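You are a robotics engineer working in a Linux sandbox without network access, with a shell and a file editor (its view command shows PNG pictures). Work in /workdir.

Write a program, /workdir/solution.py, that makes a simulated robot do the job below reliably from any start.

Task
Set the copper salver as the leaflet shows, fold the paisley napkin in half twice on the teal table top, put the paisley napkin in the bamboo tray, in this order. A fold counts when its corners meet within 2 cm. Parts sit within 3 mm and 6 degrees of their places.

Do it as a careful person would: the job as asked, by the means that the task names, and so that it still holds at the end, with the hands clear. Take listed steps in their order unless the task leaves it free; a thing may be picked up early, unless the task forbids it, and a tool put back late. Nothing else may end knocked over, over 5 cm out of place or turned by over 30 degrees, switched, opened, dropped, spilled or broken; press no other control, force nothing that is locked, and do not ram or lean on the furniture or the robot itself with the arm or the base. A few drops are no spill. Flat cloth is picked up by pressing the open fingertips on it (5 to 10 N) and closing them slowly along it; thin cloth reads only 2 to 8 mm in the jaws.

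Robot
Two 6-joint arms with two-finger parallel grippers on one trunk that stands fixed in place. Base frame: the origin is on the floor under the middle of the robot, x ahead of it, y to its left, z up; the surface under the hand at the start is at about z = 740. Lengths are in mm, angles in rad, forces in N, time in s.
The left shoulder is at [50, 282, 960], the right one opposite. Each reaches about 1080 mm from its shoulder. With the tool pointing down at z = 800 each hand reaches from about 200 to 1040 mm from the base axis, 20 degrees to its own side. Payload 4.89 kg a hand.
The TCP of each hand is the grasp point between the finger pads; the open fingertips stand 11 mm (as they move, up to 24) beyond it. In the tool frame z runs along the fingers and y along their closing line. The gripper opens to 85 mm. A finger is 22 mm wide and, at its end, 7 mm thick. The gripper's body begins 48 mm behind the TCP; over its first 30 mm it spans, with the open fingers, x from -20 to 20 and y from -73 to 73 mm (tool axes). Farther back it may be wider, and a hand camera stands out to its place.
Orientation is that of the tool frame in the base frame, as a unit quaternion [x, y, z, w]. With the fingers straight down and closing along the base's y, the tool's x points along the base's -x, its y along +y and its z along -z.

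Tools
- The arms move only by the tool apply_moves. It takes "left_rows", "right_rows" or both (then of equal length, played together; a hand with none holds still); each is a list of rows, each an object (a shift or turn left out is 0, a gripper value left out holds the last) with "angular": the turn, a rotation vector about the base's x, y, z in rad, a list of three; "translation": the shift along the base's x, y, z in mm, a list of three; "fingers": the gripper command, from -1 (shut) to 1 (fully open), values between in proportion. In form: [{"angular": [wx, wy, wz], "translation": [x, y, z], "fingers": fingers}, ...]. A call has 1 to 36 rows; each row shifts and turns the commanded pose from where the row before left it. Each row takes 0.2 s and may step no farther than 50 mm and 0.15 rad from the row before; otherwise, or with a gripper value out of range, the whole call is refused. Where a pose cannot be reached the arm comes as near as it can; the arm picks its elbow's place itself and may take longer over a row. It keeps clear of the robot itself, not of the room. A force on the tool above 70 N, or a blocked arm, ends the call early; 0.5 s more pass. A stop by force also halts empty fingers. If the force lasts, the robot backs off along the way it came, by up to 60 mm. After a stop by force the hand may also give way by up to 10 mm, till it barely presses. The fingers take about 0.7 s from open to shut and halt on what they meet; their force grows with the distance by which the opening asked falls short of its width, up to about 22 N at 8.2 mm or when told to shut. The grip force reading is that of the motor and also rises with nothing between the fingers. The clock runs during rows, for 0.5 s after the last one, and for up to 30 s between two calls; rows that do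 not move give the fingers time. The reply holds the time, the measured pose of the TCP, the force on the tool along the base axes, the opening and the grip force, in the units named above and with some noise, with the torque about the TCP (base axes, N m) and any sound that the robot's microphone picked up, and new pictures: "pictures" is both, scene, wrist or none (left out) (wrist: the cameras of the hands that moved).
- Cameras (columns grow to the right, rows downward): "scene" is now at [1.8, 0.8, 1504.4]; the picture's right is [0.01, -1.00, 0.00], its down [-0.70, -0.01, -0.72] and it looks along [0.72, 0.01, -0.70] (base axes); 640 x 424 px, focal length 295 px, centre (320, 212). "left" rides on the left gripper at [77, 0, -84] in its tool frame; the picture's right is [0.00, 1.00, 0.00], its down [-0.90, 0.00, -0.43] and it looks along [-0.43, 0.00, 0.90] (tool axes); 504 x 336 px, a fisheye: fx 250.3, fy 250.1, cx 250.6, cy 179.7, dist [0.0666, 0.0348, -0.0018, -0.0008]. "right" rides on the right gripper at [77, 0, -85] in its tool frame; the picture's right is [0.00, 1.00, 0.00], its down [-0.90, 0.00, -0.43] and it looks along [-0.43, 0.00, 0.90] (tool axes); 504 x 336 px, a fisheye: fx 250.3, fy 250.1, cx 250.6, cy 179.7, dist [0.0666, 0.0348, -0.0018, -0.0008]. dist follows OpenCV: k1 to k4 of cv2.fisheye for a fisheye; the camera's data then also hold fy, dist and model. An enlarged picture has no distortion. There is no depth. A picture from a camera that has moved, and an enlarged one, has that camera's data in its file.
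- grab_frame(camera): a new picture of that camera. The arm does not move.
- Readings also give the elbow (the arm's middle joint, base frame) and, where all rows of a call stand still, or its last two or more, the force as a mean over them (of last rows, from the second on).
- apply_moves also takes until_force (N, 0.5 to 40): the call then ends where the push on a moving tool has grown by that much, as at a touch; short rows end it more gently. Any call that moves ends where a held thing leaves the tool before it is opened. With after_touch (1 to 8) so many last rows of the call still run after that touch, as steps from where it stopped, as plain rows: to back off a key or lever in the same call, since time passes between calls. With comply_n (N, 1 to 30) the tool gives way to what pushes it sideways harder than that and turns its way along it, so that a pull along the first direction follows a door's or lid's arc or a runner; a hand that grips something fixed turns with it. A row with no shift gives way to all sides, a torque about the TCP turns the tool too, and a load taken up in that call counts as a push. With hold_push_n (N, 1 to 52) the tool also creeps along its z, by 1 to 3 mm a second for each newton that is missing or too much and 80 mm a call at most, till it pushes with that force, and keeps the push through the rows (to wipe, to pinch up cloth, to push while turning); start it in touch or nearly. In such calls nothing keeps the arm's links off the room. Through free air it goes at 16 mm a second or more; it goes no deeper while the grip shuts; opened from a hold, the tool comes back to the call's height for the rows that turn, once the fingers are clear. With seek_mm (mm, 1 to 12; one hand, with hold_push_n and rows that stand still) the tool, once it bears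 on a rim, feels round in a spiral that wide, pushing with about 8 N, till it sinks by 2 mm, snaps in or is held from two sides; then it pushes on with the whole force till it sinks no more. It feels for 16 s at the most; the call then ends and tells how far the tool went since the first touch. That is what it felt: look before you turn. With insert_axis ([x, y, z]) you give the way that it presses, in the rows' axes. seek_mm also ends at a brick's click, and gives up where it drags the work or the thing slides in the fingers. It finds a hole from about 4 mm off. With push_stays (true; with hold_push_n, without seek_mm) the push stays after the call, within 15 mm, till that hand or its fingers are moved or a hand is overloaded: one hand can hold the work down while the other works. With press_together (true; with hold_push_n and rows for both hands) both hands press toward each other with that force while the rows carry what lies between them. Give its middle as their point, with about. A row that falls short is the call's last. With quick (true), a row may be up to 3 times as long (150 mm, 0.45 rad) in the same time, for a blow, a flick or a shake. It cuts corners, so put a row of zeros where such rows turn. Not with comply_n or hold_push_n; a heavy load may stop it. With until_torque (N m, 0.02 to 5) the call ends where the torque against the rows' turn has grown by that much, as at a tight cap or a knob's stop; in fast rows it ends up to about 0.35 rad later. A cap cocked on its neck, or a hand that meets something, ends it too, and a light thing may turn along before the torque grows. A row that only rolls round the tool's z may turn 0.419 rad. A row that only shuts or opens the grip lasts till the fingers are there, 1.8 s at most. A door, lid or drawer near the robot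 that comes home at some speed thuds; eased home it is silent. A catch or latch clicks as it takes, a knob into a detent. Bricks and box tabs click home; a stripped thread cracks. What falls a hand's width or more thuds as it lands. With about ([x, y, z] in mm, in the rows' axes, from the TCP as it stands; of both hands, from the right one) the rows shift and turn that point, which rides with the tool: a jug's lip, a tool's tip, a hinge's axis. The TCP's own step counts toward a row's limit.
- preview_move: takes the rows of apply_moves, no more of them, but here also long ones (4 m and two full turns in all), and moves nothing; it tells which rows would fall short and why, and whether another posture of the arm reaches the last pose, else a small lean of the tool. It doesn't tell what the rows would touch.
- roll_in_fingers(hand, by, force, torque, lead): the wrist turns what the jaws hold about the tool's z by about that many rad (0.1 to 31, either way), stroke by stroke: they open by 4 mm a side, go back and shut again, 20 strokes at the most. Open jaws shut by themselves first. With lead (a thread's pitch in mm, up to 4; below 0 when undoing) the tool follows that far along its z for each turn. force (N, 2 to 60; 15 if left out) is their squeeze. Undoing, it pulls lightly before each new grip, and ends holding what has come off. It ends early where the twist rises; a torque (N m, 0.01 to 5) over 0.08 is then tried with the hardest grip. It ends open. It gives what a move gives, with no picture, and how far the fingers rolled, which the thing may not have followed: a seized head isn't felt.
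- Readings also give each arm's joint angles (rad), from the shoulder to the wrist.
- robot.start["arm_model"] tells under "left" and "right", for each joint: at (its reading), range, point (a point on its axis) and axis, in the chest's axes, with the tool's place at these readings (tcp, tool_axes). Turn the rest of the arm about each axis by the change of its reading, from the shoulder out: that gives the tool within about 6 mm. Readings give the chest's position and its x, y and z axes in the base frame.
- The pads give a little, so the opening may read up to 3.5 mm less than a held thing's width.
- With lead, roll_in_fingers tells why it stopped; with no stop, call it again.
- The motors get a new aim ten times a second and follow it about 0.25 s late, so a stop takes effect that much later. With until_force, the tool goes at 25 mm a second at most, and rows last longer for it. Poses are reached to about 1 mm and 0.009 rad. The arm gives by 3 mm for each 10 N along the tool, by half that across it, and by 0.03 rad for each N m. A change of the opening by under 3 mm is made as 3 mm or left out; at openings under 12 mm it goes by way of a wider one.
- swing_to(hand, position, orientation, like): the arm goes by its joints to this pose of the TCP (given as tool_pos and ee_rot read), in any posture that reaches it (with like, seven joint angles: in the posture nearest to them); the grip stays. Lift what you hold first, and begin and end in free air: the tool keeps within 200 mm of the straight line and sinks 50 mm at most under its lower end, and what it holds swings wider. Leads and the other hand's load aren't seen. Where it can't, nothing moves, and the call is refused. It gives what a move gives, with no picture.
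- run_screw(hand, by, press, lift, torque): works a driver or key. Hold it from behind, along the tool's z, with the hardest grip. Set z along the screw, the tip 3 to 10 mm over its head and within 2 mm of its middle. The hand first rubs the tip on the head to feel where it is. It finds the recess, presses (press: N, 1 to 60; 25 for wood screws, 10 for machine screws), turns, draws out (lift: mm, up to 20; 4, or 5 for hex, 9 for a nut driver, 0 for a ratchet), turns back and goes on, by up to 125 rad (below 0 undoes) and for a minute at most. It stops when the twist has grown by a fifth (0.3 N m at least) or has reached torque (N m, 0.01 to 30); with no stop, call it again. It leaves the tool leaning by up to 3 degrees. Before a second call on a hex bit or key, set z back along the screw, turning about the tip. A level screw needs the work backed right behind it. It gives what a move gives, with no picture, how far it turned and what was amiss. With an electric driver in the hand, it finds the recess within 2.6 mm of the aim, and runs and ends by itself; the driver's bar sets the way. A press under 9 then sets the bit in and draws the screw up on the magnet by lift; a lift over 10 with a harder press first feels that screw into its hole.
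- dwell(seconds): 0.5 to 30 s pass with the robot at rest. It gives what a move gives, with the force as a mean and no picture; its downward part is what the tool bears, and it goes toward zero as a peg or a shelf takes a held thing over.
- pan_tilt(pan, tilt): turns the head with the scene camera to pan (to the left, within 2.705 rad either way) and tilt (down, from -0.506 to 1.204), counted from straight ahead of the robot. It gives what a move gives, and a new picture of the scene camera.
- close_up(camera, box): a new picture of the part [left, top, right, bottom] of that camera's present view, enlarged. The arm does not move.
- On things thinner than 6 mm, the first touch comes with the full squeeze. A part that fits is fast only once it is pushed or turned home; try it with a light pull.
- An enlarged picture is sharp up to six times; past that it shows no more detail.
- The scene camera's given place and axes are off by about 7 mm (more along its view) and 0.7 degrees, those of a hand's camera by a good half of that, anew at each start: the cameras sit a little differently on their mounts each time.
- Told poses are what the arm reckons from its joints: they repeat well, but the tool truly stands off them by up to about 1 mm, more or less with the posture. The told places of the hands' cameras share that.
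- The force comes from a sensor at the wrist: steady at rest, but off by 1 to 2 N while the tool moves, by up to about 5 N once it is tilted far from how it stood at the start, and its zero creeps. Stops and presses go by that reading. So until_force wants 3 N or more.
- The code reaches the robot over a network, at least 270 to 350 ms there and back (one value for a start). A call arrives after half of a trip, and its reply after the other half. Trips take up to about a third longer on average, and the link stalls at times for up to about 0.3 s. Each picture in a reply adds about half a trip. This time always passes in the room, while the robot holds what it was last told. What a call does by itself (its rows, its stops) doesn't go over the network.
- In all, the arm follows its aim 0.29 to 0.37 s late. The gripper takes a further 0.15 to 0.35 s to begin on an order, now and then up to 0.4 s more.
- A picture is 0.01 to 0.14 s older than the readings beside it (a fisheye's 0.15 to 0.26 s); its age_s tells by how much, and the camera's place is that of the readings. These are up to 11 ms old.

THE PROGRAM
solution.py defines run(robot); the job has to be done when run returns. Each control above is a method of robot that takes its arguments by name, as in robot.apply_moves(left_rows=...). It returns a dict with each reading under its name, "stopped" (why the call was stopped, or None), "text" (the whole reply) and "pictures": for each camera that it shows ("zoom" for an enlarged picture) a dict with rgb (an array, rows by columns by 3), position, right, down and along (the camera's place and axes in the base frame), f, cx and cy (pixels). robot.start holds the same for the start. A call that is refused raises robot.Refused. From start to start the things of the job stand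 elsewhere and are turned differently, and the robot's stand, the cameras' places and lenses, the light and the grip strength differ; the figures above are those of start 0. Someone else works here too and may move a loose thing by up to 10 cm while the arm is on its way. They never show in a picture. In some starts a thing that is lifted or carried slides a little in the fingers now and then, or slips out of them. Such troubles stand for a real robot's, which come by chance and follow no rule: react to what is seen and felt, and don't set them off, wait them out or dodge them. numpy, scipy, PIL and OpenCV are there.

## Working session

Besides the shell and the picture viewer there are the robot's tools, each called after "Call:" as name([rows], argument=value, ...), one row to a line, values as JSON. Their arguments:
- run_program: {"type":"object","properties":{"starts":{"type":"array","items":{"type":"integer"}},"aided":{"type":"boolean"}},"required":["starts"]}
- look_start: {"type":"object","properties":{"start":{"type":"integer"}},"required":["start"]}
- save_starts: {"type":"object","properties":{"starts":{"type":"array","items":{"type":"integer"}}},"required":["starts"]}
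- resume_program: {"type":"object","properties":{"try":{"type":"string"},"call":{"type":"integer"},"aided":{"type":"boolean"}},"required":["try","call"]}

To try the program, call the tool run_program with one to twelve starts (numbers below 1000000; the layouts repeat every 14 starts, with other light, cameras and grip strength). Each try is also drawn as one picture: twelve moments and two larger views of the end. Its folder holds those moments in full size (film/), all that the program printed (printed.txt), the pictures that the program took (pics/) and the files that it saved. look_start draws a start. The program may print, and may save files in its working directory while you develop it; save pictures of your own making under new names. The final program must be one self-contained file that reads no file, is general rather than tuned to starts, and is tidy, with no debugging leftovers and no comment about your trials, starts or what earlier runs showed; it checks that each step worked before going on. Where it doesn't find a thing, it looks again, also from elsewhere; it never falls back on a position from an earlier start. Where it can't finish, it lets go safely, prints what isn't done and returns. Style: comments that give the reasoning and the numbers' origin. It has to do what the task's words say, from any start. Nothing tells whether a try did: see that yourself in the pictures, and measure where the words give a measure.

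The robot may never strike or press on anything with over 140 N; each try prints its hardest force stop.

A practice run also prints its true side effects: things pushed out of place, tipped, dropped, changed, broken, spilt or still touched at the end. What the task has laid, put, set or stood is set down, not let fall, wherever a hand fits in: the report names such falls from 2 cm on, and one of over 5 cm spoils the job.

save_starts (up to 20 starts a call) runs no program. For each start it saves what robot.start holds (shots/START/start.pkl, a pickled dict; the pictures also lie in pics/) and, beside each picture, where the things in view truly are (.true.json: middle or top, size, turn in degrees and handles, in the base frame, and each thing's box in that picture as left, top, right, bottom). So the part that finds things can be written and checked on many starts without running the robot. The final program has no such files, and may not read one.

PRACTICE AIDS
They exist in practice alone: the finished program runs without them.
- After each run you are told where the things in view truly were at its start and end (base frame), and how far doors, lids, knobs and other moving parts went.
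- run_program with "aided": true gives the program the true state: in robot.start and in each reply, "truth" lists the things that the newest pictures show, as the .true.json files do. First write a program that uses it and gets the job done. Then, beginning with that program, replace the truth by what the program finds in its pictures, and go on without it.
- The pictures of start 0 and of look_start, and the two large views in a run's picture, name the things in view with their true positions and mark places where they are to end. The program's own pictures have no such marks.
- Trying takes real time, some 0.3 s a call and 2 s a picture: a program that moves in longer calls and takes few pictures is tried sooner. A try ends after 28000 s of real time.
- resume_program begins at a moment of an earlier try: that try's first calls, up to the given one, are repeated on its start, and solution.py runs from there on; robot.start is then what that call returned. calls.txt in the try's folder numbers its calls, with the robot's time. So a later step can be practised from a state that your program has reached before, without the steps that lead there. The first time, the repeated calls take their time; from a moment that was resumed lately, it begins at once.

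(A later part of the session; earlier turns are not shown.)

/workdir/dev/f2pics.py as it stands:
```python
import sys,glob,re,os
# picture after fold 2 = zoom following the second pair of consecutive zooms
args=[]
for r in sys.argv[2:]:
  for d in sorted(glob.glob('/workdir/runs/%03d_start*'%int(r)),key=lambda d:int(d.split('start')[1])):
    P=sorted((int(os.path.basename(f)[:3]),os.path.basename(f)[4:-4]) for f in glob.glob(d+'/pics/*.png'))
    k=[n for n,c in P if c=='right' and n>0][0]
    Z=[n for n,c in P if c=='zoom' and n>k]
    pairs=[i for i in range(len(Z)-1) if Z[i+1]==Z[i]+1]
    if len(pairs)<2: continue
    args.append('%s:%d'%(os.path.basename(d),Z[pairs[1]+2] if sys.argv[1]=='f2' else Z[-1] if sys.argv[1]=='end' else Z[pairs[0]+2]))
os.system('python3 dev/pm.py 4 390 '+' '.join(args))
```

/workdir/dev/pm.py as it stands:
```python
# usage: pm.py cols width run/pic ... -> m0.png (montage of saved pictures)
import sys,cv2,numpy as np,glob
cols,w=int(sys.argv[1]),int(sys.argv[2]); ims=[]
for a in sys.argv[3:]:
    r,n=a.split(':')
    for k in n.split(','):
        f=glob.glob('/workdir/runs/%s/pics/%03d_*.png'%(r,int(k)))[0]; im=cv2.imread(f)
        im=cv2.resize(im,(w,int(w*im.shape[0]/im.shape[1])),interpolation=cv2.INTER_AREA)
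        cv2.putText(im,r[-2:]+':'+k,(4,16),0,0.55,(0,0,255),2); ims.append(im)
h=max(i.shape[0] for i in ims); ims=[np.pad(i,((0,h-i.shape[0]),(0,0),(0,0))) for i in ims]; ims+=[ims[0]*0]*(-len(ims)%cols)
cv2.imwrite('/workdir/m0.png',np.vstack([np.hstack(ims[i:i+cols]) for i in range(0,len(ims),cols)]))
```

Call:
run_program(starts=[149,152,154,157,158,159,160,161,162,164,165,169])

```text
start 149: the program ran to its end; ended at 680 s after 315 calls; force stops 0; side effects: none; picture: runs/062_start149/film.png
truly, at the start (base frame, mm): glass holder middle [867.0, 338.0, 760.0], turned 56.0 degrees; guest glass middle [669.0, 267.0, 780.0], turned -84.0 degrees; glass holder middle [750.0, 181.0, 760.0], turned 92.0 degrees; guest glass middle [653.0, 358.0, 780.0], turned 156.0 degrees; sugar pot middle [649.0, 180.0, 760.0], turned -82.0 degrees; sugar pot lid middle [650.0, 65.0, 755.0], turned 54.0 degrees; paisley napkin middle [851.0, -175.0, 740.0], its own corners [[683.0, 11.0, 741.0], [670.0, -333.0, 741.0], [1011.0, -353.0, 741.0], [1024.0, -9.0, 741.0]], 100% lying open; teal table top top [963.0, -150.0, 740.0], turned -90.0 degrees; guest basket top [839.0, -517.0, 745.0], turned -94.0 degrees; bamboo tray middle [839.0, -517.0, 754.0], turned -94.0 degrees
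truly, at the end (base frame, mm): glass holder middle [846.0, 214.0, 764.0], turned -91.0 degrees; guest glass middle [847.0, 134.0, 794.0], turned -89.0 degrees; glass holder middle [847.0, 124.0, 764.0], turned -90.0 degrees; guest glass middle [846.0, 225.0, 794.0], turned 144.0 degrees; sugar pot middle [915.0, 180.0, 764.0], turned -82.0 degrees; sugar pot lid middle [916.0, 179.0, 792.0], turned 70.0 degrees; paisley napkin middle [846.0, -521.0, 749.0], its own corners [[925.0, -612.0, 747.0], [925.0, -602.0, 747.0], [924.0, -604.0, 746.0], [919.0, -598.0, 749.0]], 27% lying open; teal table top top [963.0, -150.0, 740.0], turned -90.0 degrees; guest basket top [839.0, -517.0, 745.0], turned -94.0 degrees; bamboo tray middle [839.0, -517.0, 754.0], turned -94.0 degrees
Again: the glass holder is no longer where it was seen
Done: the salver is set and the napkin lies folded twice in the tray.

start 152: the program ran to its end; ended at 633 s after 284 calls; force stops 0; side effects: none; picture: runs/062_start152/film.png
truly, at the start (base frame, mm): glass holder middle [813.0, 332.0, 760.0], turned 154.0 degrees; guest glass middle [792.0, 436.0, 780.0], turned 169.0 degrees; glass holder middle [735.0, 219.0, 760.0], turned 89.0 degrees; guest glass middle [645.0, 157.0, 780.0], turned -143.0 degrees; sugar pot middle [738.0, 95.0, 760.0], turned 10.0 degrees; sugar pot lid middle [688.0, 311.0, 755.0], turned 112.0 degrees; paisley napkin middle [854.0, -165.0, 740.0], its own corners [[674.0, 9.0, 741.0], [683.0, -334.0, 741.0], [1025.0, -332.0, 741.0], [1016.0, 11.0, 741.0]], 100% lying open; teal table top top [963.0, -150.0, 740.0], turned -90.0 degrees; guest basket top [831.0, -522.0, 745.0], turned -110.0 degrees; copper salver middle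 [878.0, 180.0, 746.0], turned -90.0 degrees; bamboo tray middle [831.0, -522.0, 754.0], turned -110.0 degrees
truly, at the end (base frame, mm): glass holder middle [847.0, 214.0, 764.0], turned -91.0 degrees; guest glass middle [848.0, 224.0, 794.0], turned 154.0 degrees; glass holder middle [847.0, 126.0, 764.0], turned -90.0 degrees; guest glass middle [848.0, 136.0, 794.0], turned -144.0 degrees; sugar pot middle [915.0, 180.0, 764.0], turned 20.0 degrees; sugar pot lid middle [916.0, 180.0, 792.0], turned 103.0 degrees; paisley napkin middle [837.0, -524.0, 749.0], its own corners [[886.0, -634.0, 748.0], [881.0, -626.0, 747.0], [884.0, -630.0, 746.0], [885.0, -623.0, 749.0]], 27% lying open; teal table top top [963.0, -150.0, 740.0], turned -90.0 degrees; guest basket top [831.0, -522.0, 745.0], turned -110.0 degrees; bamboo tray middle [831.0, -522.0, 754.0], turned -110.0 degrees
Done: the salver is set and the napkin lies folded twice in the tray.

start 154: the program ran to its end; ended at 605 s after 285 calls; force stops 0; side effects: none; picture: runs/062_start154/film.png
truly, at the start (base frame, mm): glass holder middle [730.0, 412.0, 760.0], turned 16.0 degrees; guest glass middle [853.0, 381.0, 780.0], turned 100.0 degrees; glass holder middle [740.0, 170.0, 760.0], turned 85.0 degrees; guest glass middle [657.0, 194.0, 780.0], turned -88.0 degrees; sugar pot middle [726.0, 67.0, 760.0], turned 111.0 degrees; sugar pot lid middle [628.0, 111.0, 755.0], turned 106.0 degrees; paisley napkin middle [830.0, -179.0, 740.0], its own corners [[651.0, -4.0, 741.0], [658.0, -347.0, 741.0], [1000.0, -347.0, 741.0], [993.0, -3.0, 741.0]], 100% lying open; teal table top top [963.0, -150.0, 740.0], turned -90.0 degrees; guest basket top [866.0,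 -507.0, 745.0], turned -89.0 degrees; copper salver middle [878.0, 180.0, 746.0], turned -90.0 degrees
truly, at the end (base frame, mm): glass holder middle [848.0, 216.0, 764.0], turned -91.0 degrees; guest glass middle [848.0, 226.0, 794.0], turned 90.0 degrees; glass holder middle [847.0, 126.0, 764.0], turned -90.0 degrees; guest glass middle [848.0, 136.0, 794.0], turned -88.0 degrees; sugar pot middle [916.0, 180.0, 764.0], turned 120.0 degrees; sugar pot lid middle [917.0, 180.0, 792.0], turned 117.0 degrees; paisley napkin middle [873.0, -509.0, 749.0], its own corners [[957.0, -597.0, 748.0], [951.0, -588.0, 747.0], [956.0, -590.0, 746.0], [955.0, -583.0, 750.0]], 27% lying open; teal table top top [963.0, -150.0, 740.0], turned -90.0 degrees; guest basket top [866.0, -507.0, 745.0], turned -89.0 degrees
Done: the salver is set and the napkin lies folded twice in the tray.

start 157: the program ran to its end; ended at 659 s after 306 calls; force stops 0; side effects: none; picture: runs/062_start157/film.png
truly, at the start (base frame, mm): glass holder middle [829.0, 556.0, 760.0], turned -104.0 degrees; guest glass middle [721.0, 548.0, 780.0], turned -74.0 degrees; glass holder middle [794.0, 395.0, 760.0], turned 116.0 degrees; guest glass middle [685.0, 387.0, 780.0], turned -90.0 degrees; sugar pot middle [790.0, 289.0, 760.0], turned -95.0 degrees; sugar pot lid middle [687.0, 315.0, 755.0], turned -89.0 degrees; paisley napkin middle [902.0, 22.0, 740.0], its own corners [[716.0, 190.0, 741.0], [738.0, -153.0, 741.0], [1079.0, -139.0, 741.0], [1057.0, 204.0, 741.0]], 100% lying open; teal table top top [1013.0, 50.0, 740.0], turned -90.0 degrees; guest basket top [794.0, -310.0, 745.0], turned -93.0 degrees; copper salver middle [928.0, 380.0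, 746.0], turned -90.0 degrees; bamboo tray middle [794.0, -310.0, 754.0], turned -93.0 degrees
truly, at the end (base frame, mm): glass holder middle [897.0, 416.0, 764.0], turned -90.0 degrees; guest glass middle [898.0, 426.0, 794.0], turned -89.0 degrees; glass holder middle [897.0, 325.0, 764.0], turned -91.0 degrees; guest glass middle [898.0, 335.0, 794.0], turned -96.0 degrees; sugar pot middle [964.0, 381.0, 764.0], turned -89.0 degrees; sugar pot lid middle [965.0, 380.0, 792.0], turned -85.0 degrees; paisley napkin middle [795.0, -309.0, 749.0], its own corners [[872.0, -399.0, 748.0], [869.0, -393.0, 747.0], [874.0, -396.0, 746.0], [872.0, -386.0, 749.0]], 27% lying open; teal table top top [1013.0, 50.0, 740.0], turned -90.0 degrees; guest basket top [794.0, -310.0, 745.0], turned -93.0 degrees
Again: the sugar pot is no longer where it was seen
Done: the salver is set and the napkin lies folded twice in the tray.

start 158: the program ran to its end; ended at 714 s after 330 calls; force stops 0; side effects: none; picture: runs/062_start158/film.png
truly, at the start (base frame, mm): glass holder middle [809.0, 417.0, 760.0], turned -174.0 degrees; guest glass middle [634.0, 338.0, 780.0], turned -35.0 degrees; glass holder middle [749.0, 235.0, 760.0], turned 101.0 degrees; guest glass middle [668.0, 218.0, 780.0], turned -112.0 degrees; sugar pot middle [744.0, 107.0, 760.0], turned 123.0 degrees; sugar pot lid middle [642.0, 70.0, 755.0], turned -75.0 degrees; paisley napkin middle [855.0, -157.0, 740.0], its own corners [[676.0, 18.0, 741.0], [684.0, -325.0, 741.0], [1025.0, -325.0, 741.0], [1018.0, 19.0, 741.0]], 100% lying open; teal table top top [963.0, -150.0, 740.0], turned -90.0 degrees; guest basket top [893.0, -513.0, 745.0], turned -103.0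 degrees
truly, at the end (base frame, mm): glass holder middle [847.0, 215.0, 764.0], turned -93.0 degrees; guest glass middle [848.0, 225.0, 794.0], turned -40.0 degrees; glass holder middle [847.0, 125.0, 764.0], turned -90.0 degrees; guest glass middle [847.0, 135.0, 794.0], turned -117.0 degrees; sugar pot middle [915.0, 179.0, 764.0], turned 127.0 degrees; sugar pot lid middle [916.0, 179.0, 792.0], turned -60.0 degrees; paisley napkin middle [895.0, -512.0, 749.0], its own corners [[957.0, -614.0, 748.0], [950.0, -604.0, 747.0], [959.0, -608.0, 746.0], [960.0, -606.0, 748.0]], 28% lying open; teal table top top [963.0, -150.0, 740.0], turned -90.0 degrees; guest basket top [893.0, -513.0, 745.0], turned -103.0 degrees
Again: the glass holder slipped out of the fingers
Done: the salver is set and the napkin lies folded twice in the tray.

start 159: the program ran to its end; ended at 619 s after 288 calls; force stops 0; side effects: none; picture: runs/062_start159/film.png
truly, at the start (base frame, mm): glass holder middle [881.0, 468.0, 760.0], turned 50.0 degrees; guest glass middle [641.0, 350.0, 780.0], turned -92.0 degrees; glass holder middle [733.0, 305.0, 760.0], turned 88.0 degrees; guest glass middle [659.0, 516.0, 780.0], turned 135.0 degrees; sugar pot middle [742.0, 187.0, 760.0], turned -117.0 degrees; sugar pot lid middle [635.0, 200.0, 755.0], turned -88.0 degrees; paisley napkin middle [858.0, -87.0, 740.0], its own corners [[676.0, 85.0, 741.0], [690.0, -259.0, 741.0], [1031.0, -251.0, 741.0], [1017.0, 92.0, 741.0]], 100% lying open; teal table top top [963.0, -50.0, 740.0], turned -90.0 degrees; guest basket top [783.0, -419.0, 745.0], turned -91.0 degrees; copper salver middle [878.0, 280.0, 746.0], turned -90.0 degrees; bamboo tray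 middle [783.0, -419.0, 754.0], turned -91.0 degrees
truly, at the end (base frame, mm): glass holder middle [847.0, 316.0, 764.0], turned -90.0 degrees; guest glass middle [847.0, 235.0, 794.0], turned -102.0 degrees; glass holder middle [847.0, 226.0, 764.0], turned -89.0 degrees; guest glass middle [848.0, 326.0, 794.0], turned 115.0 degrees; sugar pot middle [915.0, 280.0, 764.0], turned -112.0 degrees; sugar pot lid middle [916.0, 280.0, 792.0], turned -75.0 degrees; paisley napkin middle [788.0, -420.0, 748.0], its own corners [[870.0, -508.0, 747.0], [868.0, -501.0, 747.0], [867.0, -503.0, 746.0], [866.0, -495.0, 749.0]], 27% lying open; teal table top top [963.0, -50.0, 740.0], turned -90.0 degrees; guest basket top [783.0, -419.0, 745.0], turned -91.0 degrees; bamboo tray middle [783.0, -419.0, 754.0], turned -91.0 degrees
Done: the salver is set and the napkin lies folded twice in the tray.

start 160: the program ran to its end; ended at 683 s after 321 calls; force stops 0; side effects: none; picture: runs/062_start160/film.png
truly, at the start (base frame, mm): glass holder middle [686.0, 448.0, 760.0], turned 107.0 degrees; guest glass middle [783.0, 547.0, 780.0], turned 114.0 degrees; glass holder middle [751.0, 348.0, 760.0], turned 87.0 degrees; guest glass middle [631.0, 284.0, 780.0], turned -144.0 degrees; sugar pot middle [748.0, 164.0, 760.0], turned -95.0 degrees; sugar pot lid middle [658.0, 193.0, 755.0], turned -97.0 degrees; paisley napkin middle [788.0, -70.0, 740.0], its own corners [[606.0, 102.0, 741.0], [620.0, -241.0, 741.0], [961.0, -235.0, 741.0], [947.0, 109.0, 741.0]], 100% lying open; teal table top top [963.0, -50.0, 740.0], turned -90.0 degrees; guest basket top [875.0, -435.0, 745.0], turned -82.0 degrees
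truly, at the end (base frame, mm): glass holder middle [848.0, 315.0, 764.0], turned -90.0 degrees; guest glass middle [848.0, 324.0, 794.0], turned 93.0 degrees; glass holder middle [847.0, 224.0, 764.0], turned -91.0 degrees; guest glass middle [847.0, 233.0, 794.0], turned -145.0 degrees; sugar pot middle [914.0, 278.0, 764.0], turned -85.0 degrees; sugar pot lid middle [914.0, 278.0, 792.0], turned -87.0 degrees; paisley napkin middle [880.0, -431.0, 749.0], its own corners [[975.0, -504.0, 748.0], [971.0, -498.0, 747.0], [975.0, -499.0, 746.0], [968.0, -493.0, 749.0]], 27% lying open; teal table top top [963.0, -50.0, 740.0], turned -90.0 degrees; guest basket top [875.0, -435.0, 745.0], turned -82.0 degrees
Again: the glass holder does not sit as it should
Done: the salver is set and the napkin lies folded twice in the tray.

start 161: the program ran to its end; ended at 608 s after 290 calls; force stops 0; side effects: none; picture: runs/062_start161/film.png
truly, at the start (base frame, mm): glass holder middle [840.0, 344.0, 760.0], turned 57.0 degrees; guest glass middle [735.0, 287.0, 780.0], turned 101.0 degrees; glass holder middle [782.0, 180.0, 760.0], turned 93.0 degrees; guest glass middle [703.0, 195.0, 780.0], turned 4.0 degrees; sugar pot middle [795.0, 90.0, 760.0], turned -89.0 degrees; sugar pot lid middle [706.0, 84.0, 755.0], turned 101.0 degrees; paisley napkin middle [853.0, -172.0, 740.0], its own corners [[674.0, 3.0, 741.0], [682.0, -341.0, 741.0], [1023.0, -339.0, 741.0], [1015.0, 4.0, 741.0]], 100% lying open; teal table top top [1013.0, -150.0, 740.0], turned -90.0 degrees; guest basket top [883.0, -508.0, 745.0], turned -93.0 degrees; bamboo tray middle [883.0, -508.0, 754.0], turned -93.0 degrees; copper salver middle [928.0,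 180.0, 746.0], turned -90.0 degrees
truly, at the end (base frame, mm): glass holder middle [896.0, 216.0, 764.0], turned -90.0 degrees; guest glass middle [897.0, 226.0, 794.0], turned 97.0 degrees; glass holder middle [897.0, 126.0, 764.0], turned -90.0 degrees; guest glass middle [897.0, 135.0, 794.0], turned 0.0 degrees; sugar pot middle [964.0, 180.0, 764.0], turned -79.0 degrees; sugar pot lid middle [965.0, 179.0, 792.0], turned 111.0 degrees; paisley napkin middle [884.0, -507.0, 748.0], its own corners [[959.0, -600.0, 748.0], [964.0, -592.0, 748.0], [962.0, -593.0, 746.0], [946.0, -593.0, 749.0]], 27% lying open; teal table top top [1013.0, -150.0, 740.0], turned -90.0 degrees; guest basket top [883.0, -508.0, 745.0], turned -93.0 degrees
Done: the salver is set and the napkin lies folded twice in the tray.

start 162: the program ran to its end; ended at 621 s after 284 calls; force stops 0; side effects: none; picture: runs/062_start162/film.png
truly, at the start (base frame, mm): glass holder middle [850.0, 386.0, 760.0], turned 134.0 degrees; guest glass middle [683.0, 355.0, 780.0], turned -88.0 degrees; glass holder middle [695.0, 191.0, 760.0], turned 89.0 degrees; guest glass middle [713.0, 88.0, 780.0], turned -1.0 degrees; sugar pot middle [605.0, 250.0, 760.0], turned -120.0 degrees; sugar pot lid middle [637.0, 105.0, 755.0], turned -88.0 degrees; paisley napkin middle [840.0, -158.0, 740.0], its own corners [[664.0, 20.0, 741.0], [666.0, -324.0, 741.0], [1007.0, -328.0, 741.0], [1005.0, 15.0, 741.0]], 100% lying open; teal table top top [963.0, -150.0, 740.0], turned -90.0 degrees; guest basket top [871.0, -462.0, 745.0], turned -90.0 degrees; copper salver middle [878.0, 180.0, 746.0], turned -90.0 degrees
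truly, at the end (base frame, mm): glass holder middle [847.0, 215.0, 764.0], turned -93.0 degrees; guest glass middle [848.0, 225.0, 794.0], turned -97.0 degrees; glass holder middle [847.0, 126.0, 764.0], turned -88.0 degrees; guest glass middle [847.0, 136.0, 794.0], turned 4.0 degrees; sugar pot middle [914.0, 180.0, 764.0], turned -125.0 degrees; sugar pot lid middle [916.0, 180.0, 792.0], turned -79.0 degrees; paisley napkin middle [873.0, -463.0, 749.0], its own corners [[958.0, -548.0, 747.0], [959.0, -539.0, 747.0], [958.0, -541.0, 746.0], [949.0, -538.0, 749.0]], 26% lying open; teal table top top [963.0, -150.0, 740.0], turned -90.0 degrees; guest basket top [871.0, -462.0, 745.0], turned -90.0 degrees
Done: the salver is set and the napkin lies folded twice in the tray.

start 164: the program ran to its end; ended at 629 s after 290 calls; force stops 0; side effects: none; picture: runs/062_start164/film.png
truly, at the start (base frame, mm): glass holder middle [786.0, 558.0, 760.0], turned -169.0 degrees; guest glass middle [700.0, 456.0, 780.0], turned 104.0 degrees; glass holder middle [771.0, 351.0, 760.0], turned 91.0 degrees; guest glass middle [687.0, 372.0, 780.0], turned -85.0 degrees; sugar pot middle [767.0, 257.0, 760.0], turned 94.0 degrees; sugar pot lid middle [681.0, 287.0, 755.0], turned -115.0 degrees; paisley napkin middle [880.0, 20.0, 740.0], its own corners [[705.0, 199.0, 741.0], [705.0, -144.0, 741.0], [1046.0, -151.0, 741.0], [1046.0, 192.0, 741.0]], 100% lying open; teal table top top [1013.0, 50.0, 740.0], turned -90.0 degrees; guest basket top [913.0, -329.0, 745.0], turned -79.0 degrees; bamboo tray middle [913.0, -329.0, 754.0], turned -79.0 degrees
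truly, at the end (base frame, mm): glass holder middle [897.0, 416.0, 764.0], turned -90.0 degrees; guest glass middle [897.0, 426.0, 794.0], turned 99.0 degrees; glass holder middle [897.0, 326.0, 764.0], turned -91.0 degrees; guest glass middle [897.0, 336.0, 794.0], turned -89.0 degrees; sugar pot middle [966.0, 380.0, 764.0], turned 99.0 degrees; sugar pot lid middle [967.0, 381.0, 792.0], turned -110.0 degrees; paisley napkin middle [916.0, -328.0, 749.0], its own corners [[1014.0, -393.0, 748.0], [1012.0, -390.0, 747.0], [1016.0, -389.0, 746.0], [1005.0, -387.0, 749.0]], 27% lying open; teal table top top [1013.0, 50.0, 740.0], turned -90.0 degrees; guest basket top [913.0, -329.0, 745.0], turned -79.0 degrees
Done: the salver is set and the napkin lies folded twice in the tray.

start 165: the program ran to its end; ended at 608 s after 284 calls; force stops 0; side effects: none; picture: runs/062_start165/film.png
truly, at the start (base frame, mm): glass holder middle [687.0, 423.0, 760.0], turned 91.0 degrees; guest glass middle [826.0, 379.0, 780.0], turned 127.0 degrees; glass holder middle [670.0, 179.0, 760.0], turned 77.0 degrees; guest glass middle [721.0, 315.0, 780.0], turned -89.0 degrees; sugar pot middle [735.0, 83.0, 760.0], turned -92.0 degrees; sugar pot lid middle [648.0, 69.0, 755.0], turned -90.0 degrees; paisley napkin middle [819.0, -131.0, 740.0], its own corners [[630.0, 33.0, 741.0], [658.0, -309.0, 741.0], [999.0, -288.0, 741.0], [971.0, 54.0, 741.0]], 100% lying open; teal table top top [963.0, -150.0, 740.0], turned -90.0 degrees; guest basket top [791.0, -551.0, 745.0], turned -100.0 degrees
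truly, at the end (base frame, mm): glass holder middle [846.0, 216.0, 764.0], turned -91.0 degrees; guest glass middle [846.0, 225.0, 794.0], turned 110.0 degrees; glass holder middle [846.0, 126.0, 764.0], turned -89.0 degrees; guest glass middle [846.0, 135.0, 794.0], turned -104.0 degrees; sugar pot middle [914.0, 180.0, 764.0], turned -82.0 degrees; sugar pot lid middle [915.0, 180.0, 792.0], turned -75.0 degrees; paisley napkin middle [796.0, -551.0, 749.0], its own corners [[866.0, -647.0, 748.0], [864.0, -642.0, 747.0], [865.0, -644.0, 746.0], [863.0, -636.0, 749.0]], 27% lying open; teal table top top [963.0, -150.0, 740.0], turned -90.0 degrees; guest basket top [791.0, -551.0, 745.0], turned -100.0 degrees; bamboo tray middle [791.0, -551.0, 754.0], turned -100.0 degrees
Done: the salver is set and the napkin lies folded twice in the tray.

start 169: the program ran to its end; ended at 866 s after 383 calls; force stops 0; side effects: none; picture: runs/062_start169/film.png
truly, at the start (base frame, mm): glass holder middle [898.0, 386.0, 760.0], turned 142.0 degrees; guest glass middle [674.0, 375.0, 780.0], turned -159.0 degrees; glass holder middle [738.0, 134.0, 760.0], turned 89.0 degrees; guest glass middle [645.0, 181.0, 780.0], turned 70.0 degrees; sugar pot middle [747.0, 46.0, 760.0], turned -88.0 degrees; sugar pot lid middle [646.0, 69.0, 755.0], turned -104.0 degrees; paisley napkin middle [814.0, -178.0, 740.0], its own corners [[626.0, -13.0, 741.0], [652.0, -355.0, 741.0], [993.0, -336.0, 741.0], [966.0, 5.0, 741.0]], 100% lying open; teal table top top [963.0, -150.0, 740.0], turned -90.0 degrees; guest basket top [765.0, -528.0, 745.0], turned -79.0 degrees; bamboo tray middle [765.0, -528.0, 754.0], turned -79.0 degrees; copper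 salver middle [878.0, 180.0, 746.0], turned -90.0 degrees
truly, at the end (base frame, mm): glass holder middle [847.0, 214.0, 764.0], turned -93.0 degrees; guest glass middle [848.0, 224.0, 794.0], turned -175.0 degrees; glass holder middle [846.0, 125.0, 764.0], turned -90.0 degrees; guest glass middle [846.0, 135.0, 794.0], turned 71.0 degrees; sugar pot middle [914.0, 179.0, 764.0], turned -74.0 degrees; sugar pot lid middle [915.0, 179.0, 792.0], turned -95.0 degrees; paisley napkin middle [768.0, -535.0, 749.0], its own corners [[859.0, -614.0, 748.0], [852.0, -611.0, 747.0], [855.0, -612.0, 746.0], [854.0, -601.0, 749.0]], 27% lying open; teal table top top [963.0, -150.0, 740.0], turned -90.0 degrees; guest basket top [767.0, -531.0, 745.0], turned -79.0 degrees; bamboo tray middle [767.0, -531.0, 754.0], turned -79.0 degrees
Again: the sugar pot is no longer where it was seen
Again: the glass holder slipped out of the fingers
Done: the salver is set and the napkin lies folded twice in the tray.
```

View /workdir/m2.png

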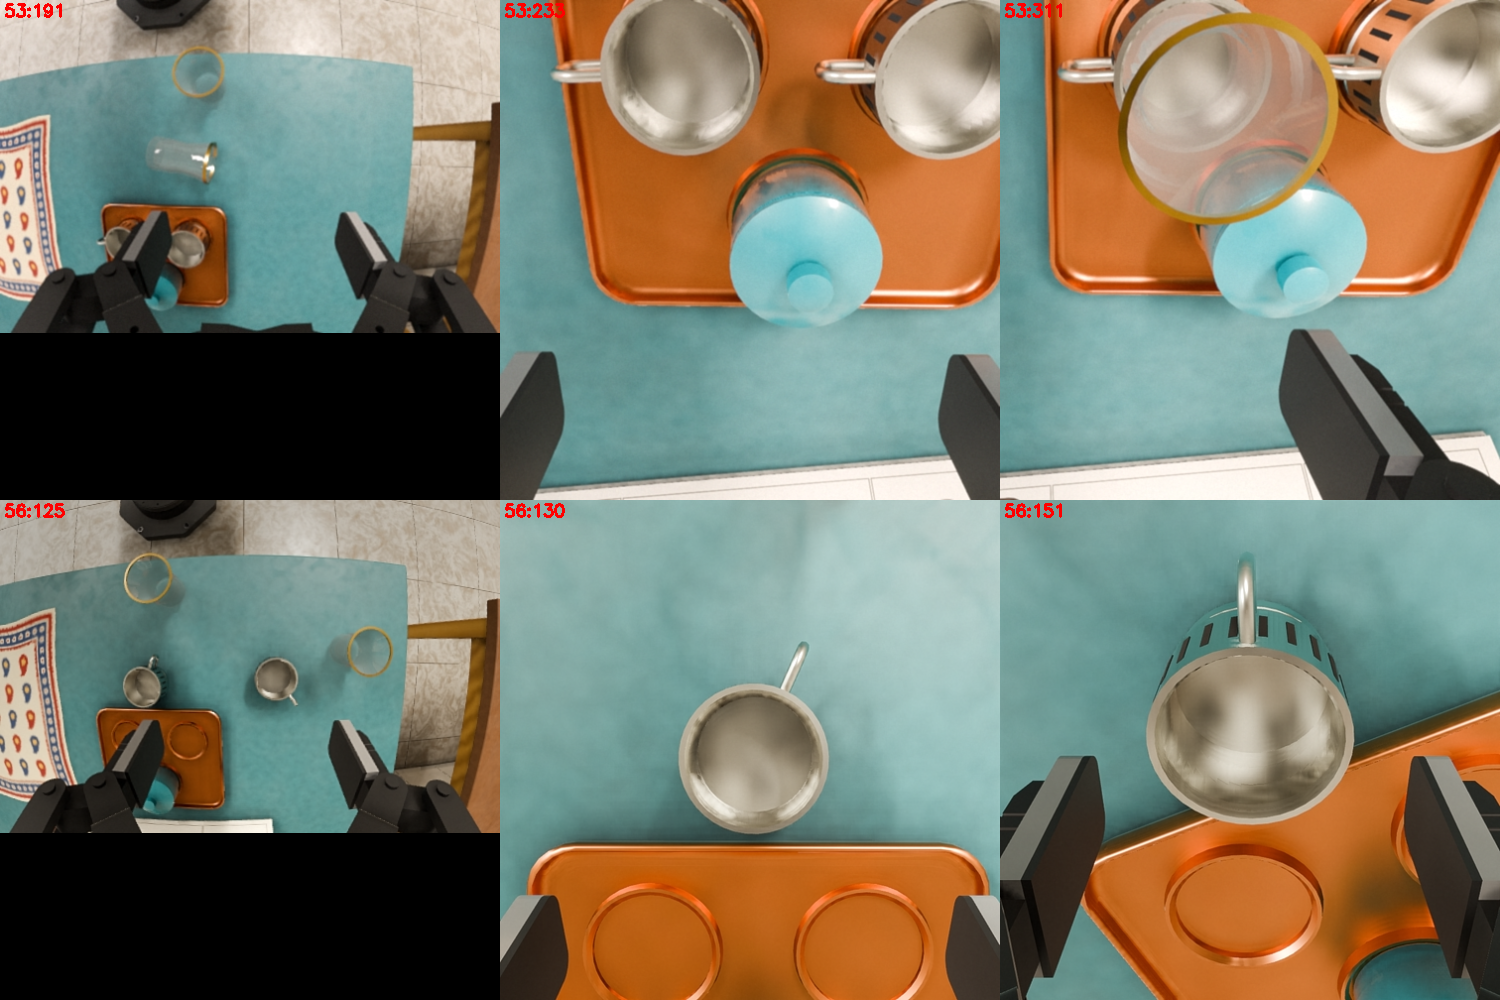

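```bash
cd /workdir; python3 dev/f2pics.py end 62; cp m0.png m1.png; ls runs/062_start169/pics | grep png | tail -8 | tr '\n' ' '; tail -14 runs/062_start169/calls.txt | paste -sd' '; cmp solution.py runs/062_start169/solution.py && cmp solution.py runs/061_start140/solution.py && echo same; grep -n -E "^(import|from)" solution.py; grep -n -i -E "truth|debug|\bopen\(|pickle|np\.load|imread|\btrial|\bstarts?\b|\bruns?\b|earlier" solution.py; sed -n 1,30p solution.py
```

```text
390_zoom.png 391_zoom.png 396_zoom.png 398_right.png 406_zoom.png 412_zoom.png 423_zoom.png 425_right.png 370 823.6 s close_up 371 831.2 s apply_moves 372 833.1 s apply_moves 373 835.2 s apply_moves 374 838.0 s apply_moves 375 846.1 s apply_moves 376 847.9 s apply_moves 377 850.8 s apply_moves 378 854.0 s apply_moves 379 858.7 s apply_moves 380 859.0 s close_up 381 861.7 s apply_moves 382 862.1 s grab_frame 383 866.3 s apply_moves
same
5:import copy
6:from collections import Counter
7:from contextlib import suppress
8:from dataclasses import dataclass
9:from itertools import combinations
11:import cv2
12:import numpy as np
13:from scipy import ndimage
14:from scipy.optimize import least_squares
15:from scipy.spatial.transform import Rotation
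171:    """Points of a level rectangle; the first index runs along x and the second along y."""
233:        for start, end in np.array(lines, float).reshape(-1, 2, 3):
234:            for point in np.linspace(start, end, 2 + int(length(end - start) / 4)):
235:                rows.append([*point, *unit(end - start), 0, 0, 0])
510:    2 mm under its top and runs level for 14 mm. None if no direction stands out."""
622:    The numbers are those of robot.start["arm_model"]: the arm turns about an upright axis at
679:        self.now = robot.start
682:        self.mount = {hand: (robot.start["pictures"][hand], self.place(hand), self.rotation(hand))
1019:        start, first = rig.place(TEA), rig.rotation(TEA)
1025:        shape = np.vstack([gripper_points(kind.width), (body - start) @ first])
1026:        end = goal.foot - last @ first.T @ (part.foot - start)
1028:        share = np.linspace(0, 1, 3 + int(max(length(end - start) / 15, length(ends[1, 3:] - ends[0, 3:]) / 0.12)))
1032:        for bend in lattice(steps(240, 60), steps(240, 60)) * min(1.0, length((end - start)[:2]) / 150):
1033:            track = start[:2] + share * (end - start)[:2] + 2 * share * (1 - share) * bend
1363:    """The four corners of a patch, in the order that fits an earlier outline best. It was sought
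1507:        # The push is taken up at 16 mm a second, so the fingertips start only 8 mm up.
1623:        # As measured, one layer runs straighter to the jaws than two do and so needs them further
1697:                # Its corner is to start on the tray's diagonal, but 200 mm or more from the rim, for it
1759:def run(robot):
"""Set the tea salver, fold the napkin twice and put it in the tray.

Lengths are in mm and angles in rad, in the robot's base frame, unless said otherwise.
"""
import copy
from collections import Counter
from contextlib import suppress
from dataclasses import dataclass
from itertools import combinations

import cv2
import numpy as np
from scipy import ndimage
from scipy.optimize import least_squares
from scipy.spatial.transform import Rotation

TABLE = 740.0                       # height of the table top
UP = np.array([0.0, 0.0, 1.0])


class Trouble(Exception):
    """A step did not come off; the text says what was seen or felt."""


class Lost(Trouble):
    """What was in the fingers has left them."""


# ---------------------------------------------------------------- geometry
```

```bash
cd /workdir && python3 dev/pm.py 3 500 062_start169:398,412,423; for s in 149 152 154 157; do tail -10 runs/062_start$s/calls.txt | awk '{printf "%s ",$2}'; echo; done
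```

```text
651.4 659.5 661.6 664.6 667.7 672.6 672.9 675.4 675.7 679.9 
602.6 610.8 613.6 616.1 619.4 624.6 625.0 627.6 628.0 632.4 
577.2 585.4 587.7 589.8 592.9 597.4 597.8 600.2 600.5 604.8 
631.1 639.2 640.6 643.5 646.6 651.6 651.9 654.4 654.7 658.9 
```

View /workdir/m1.png

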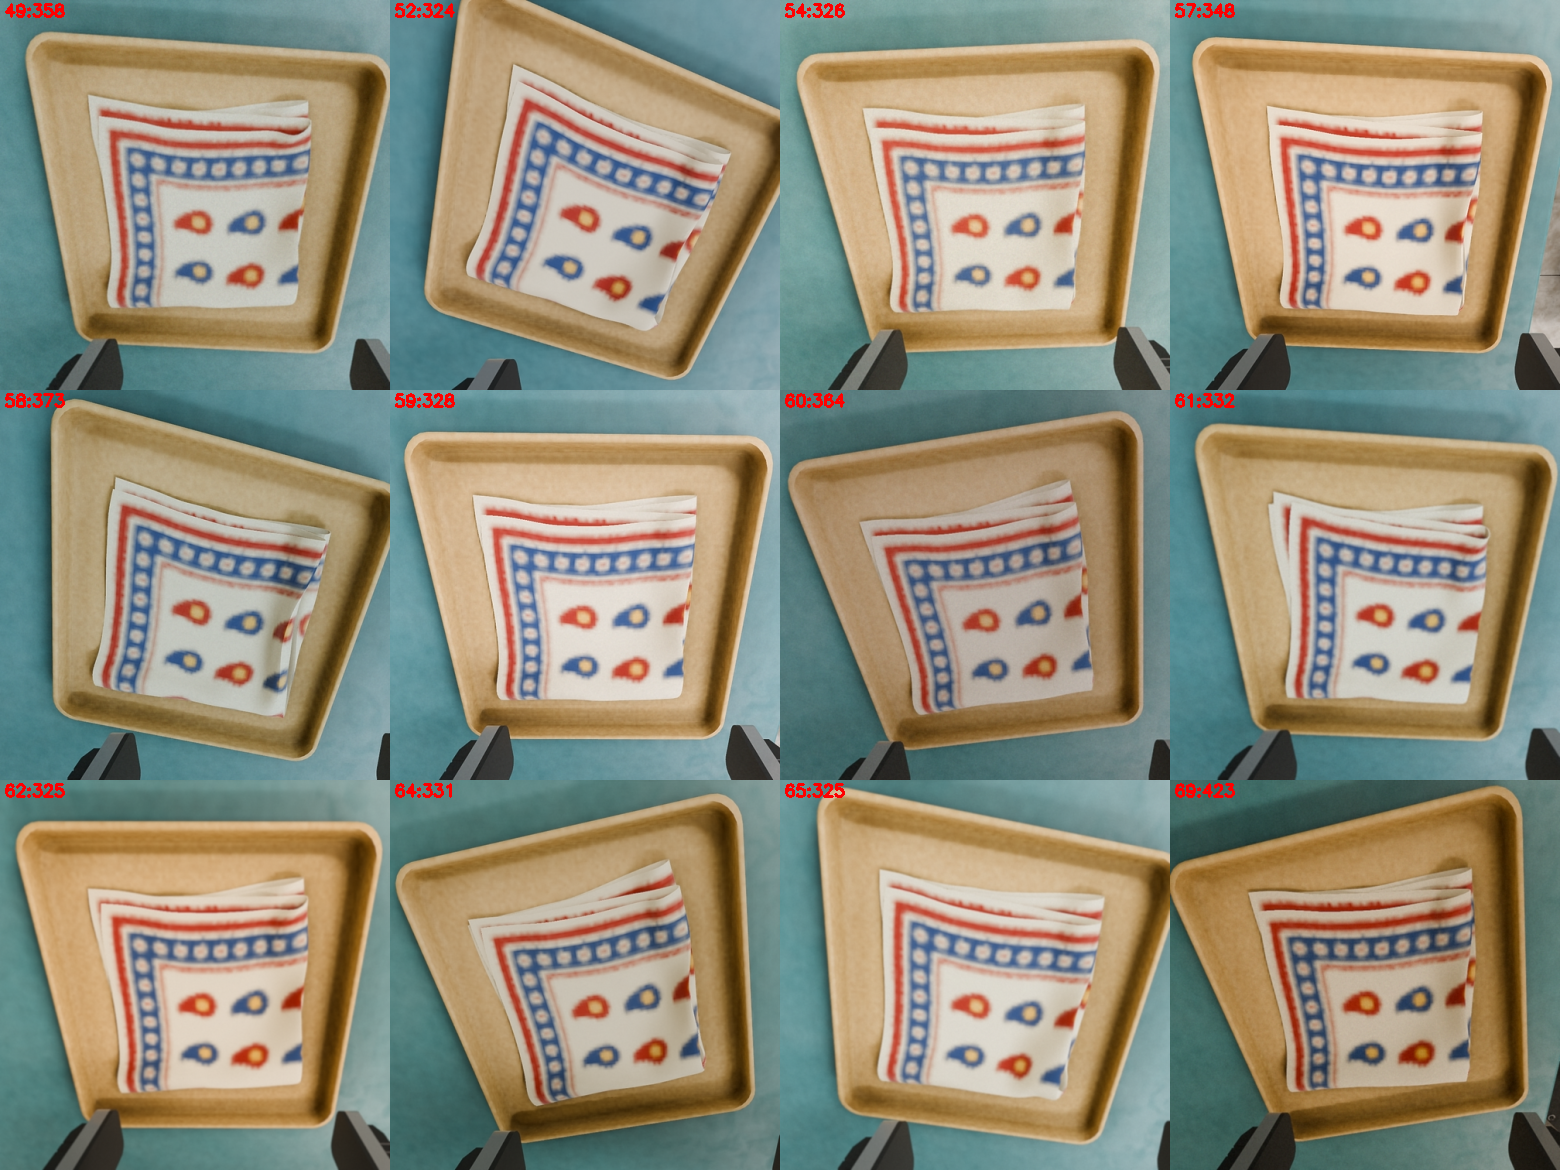

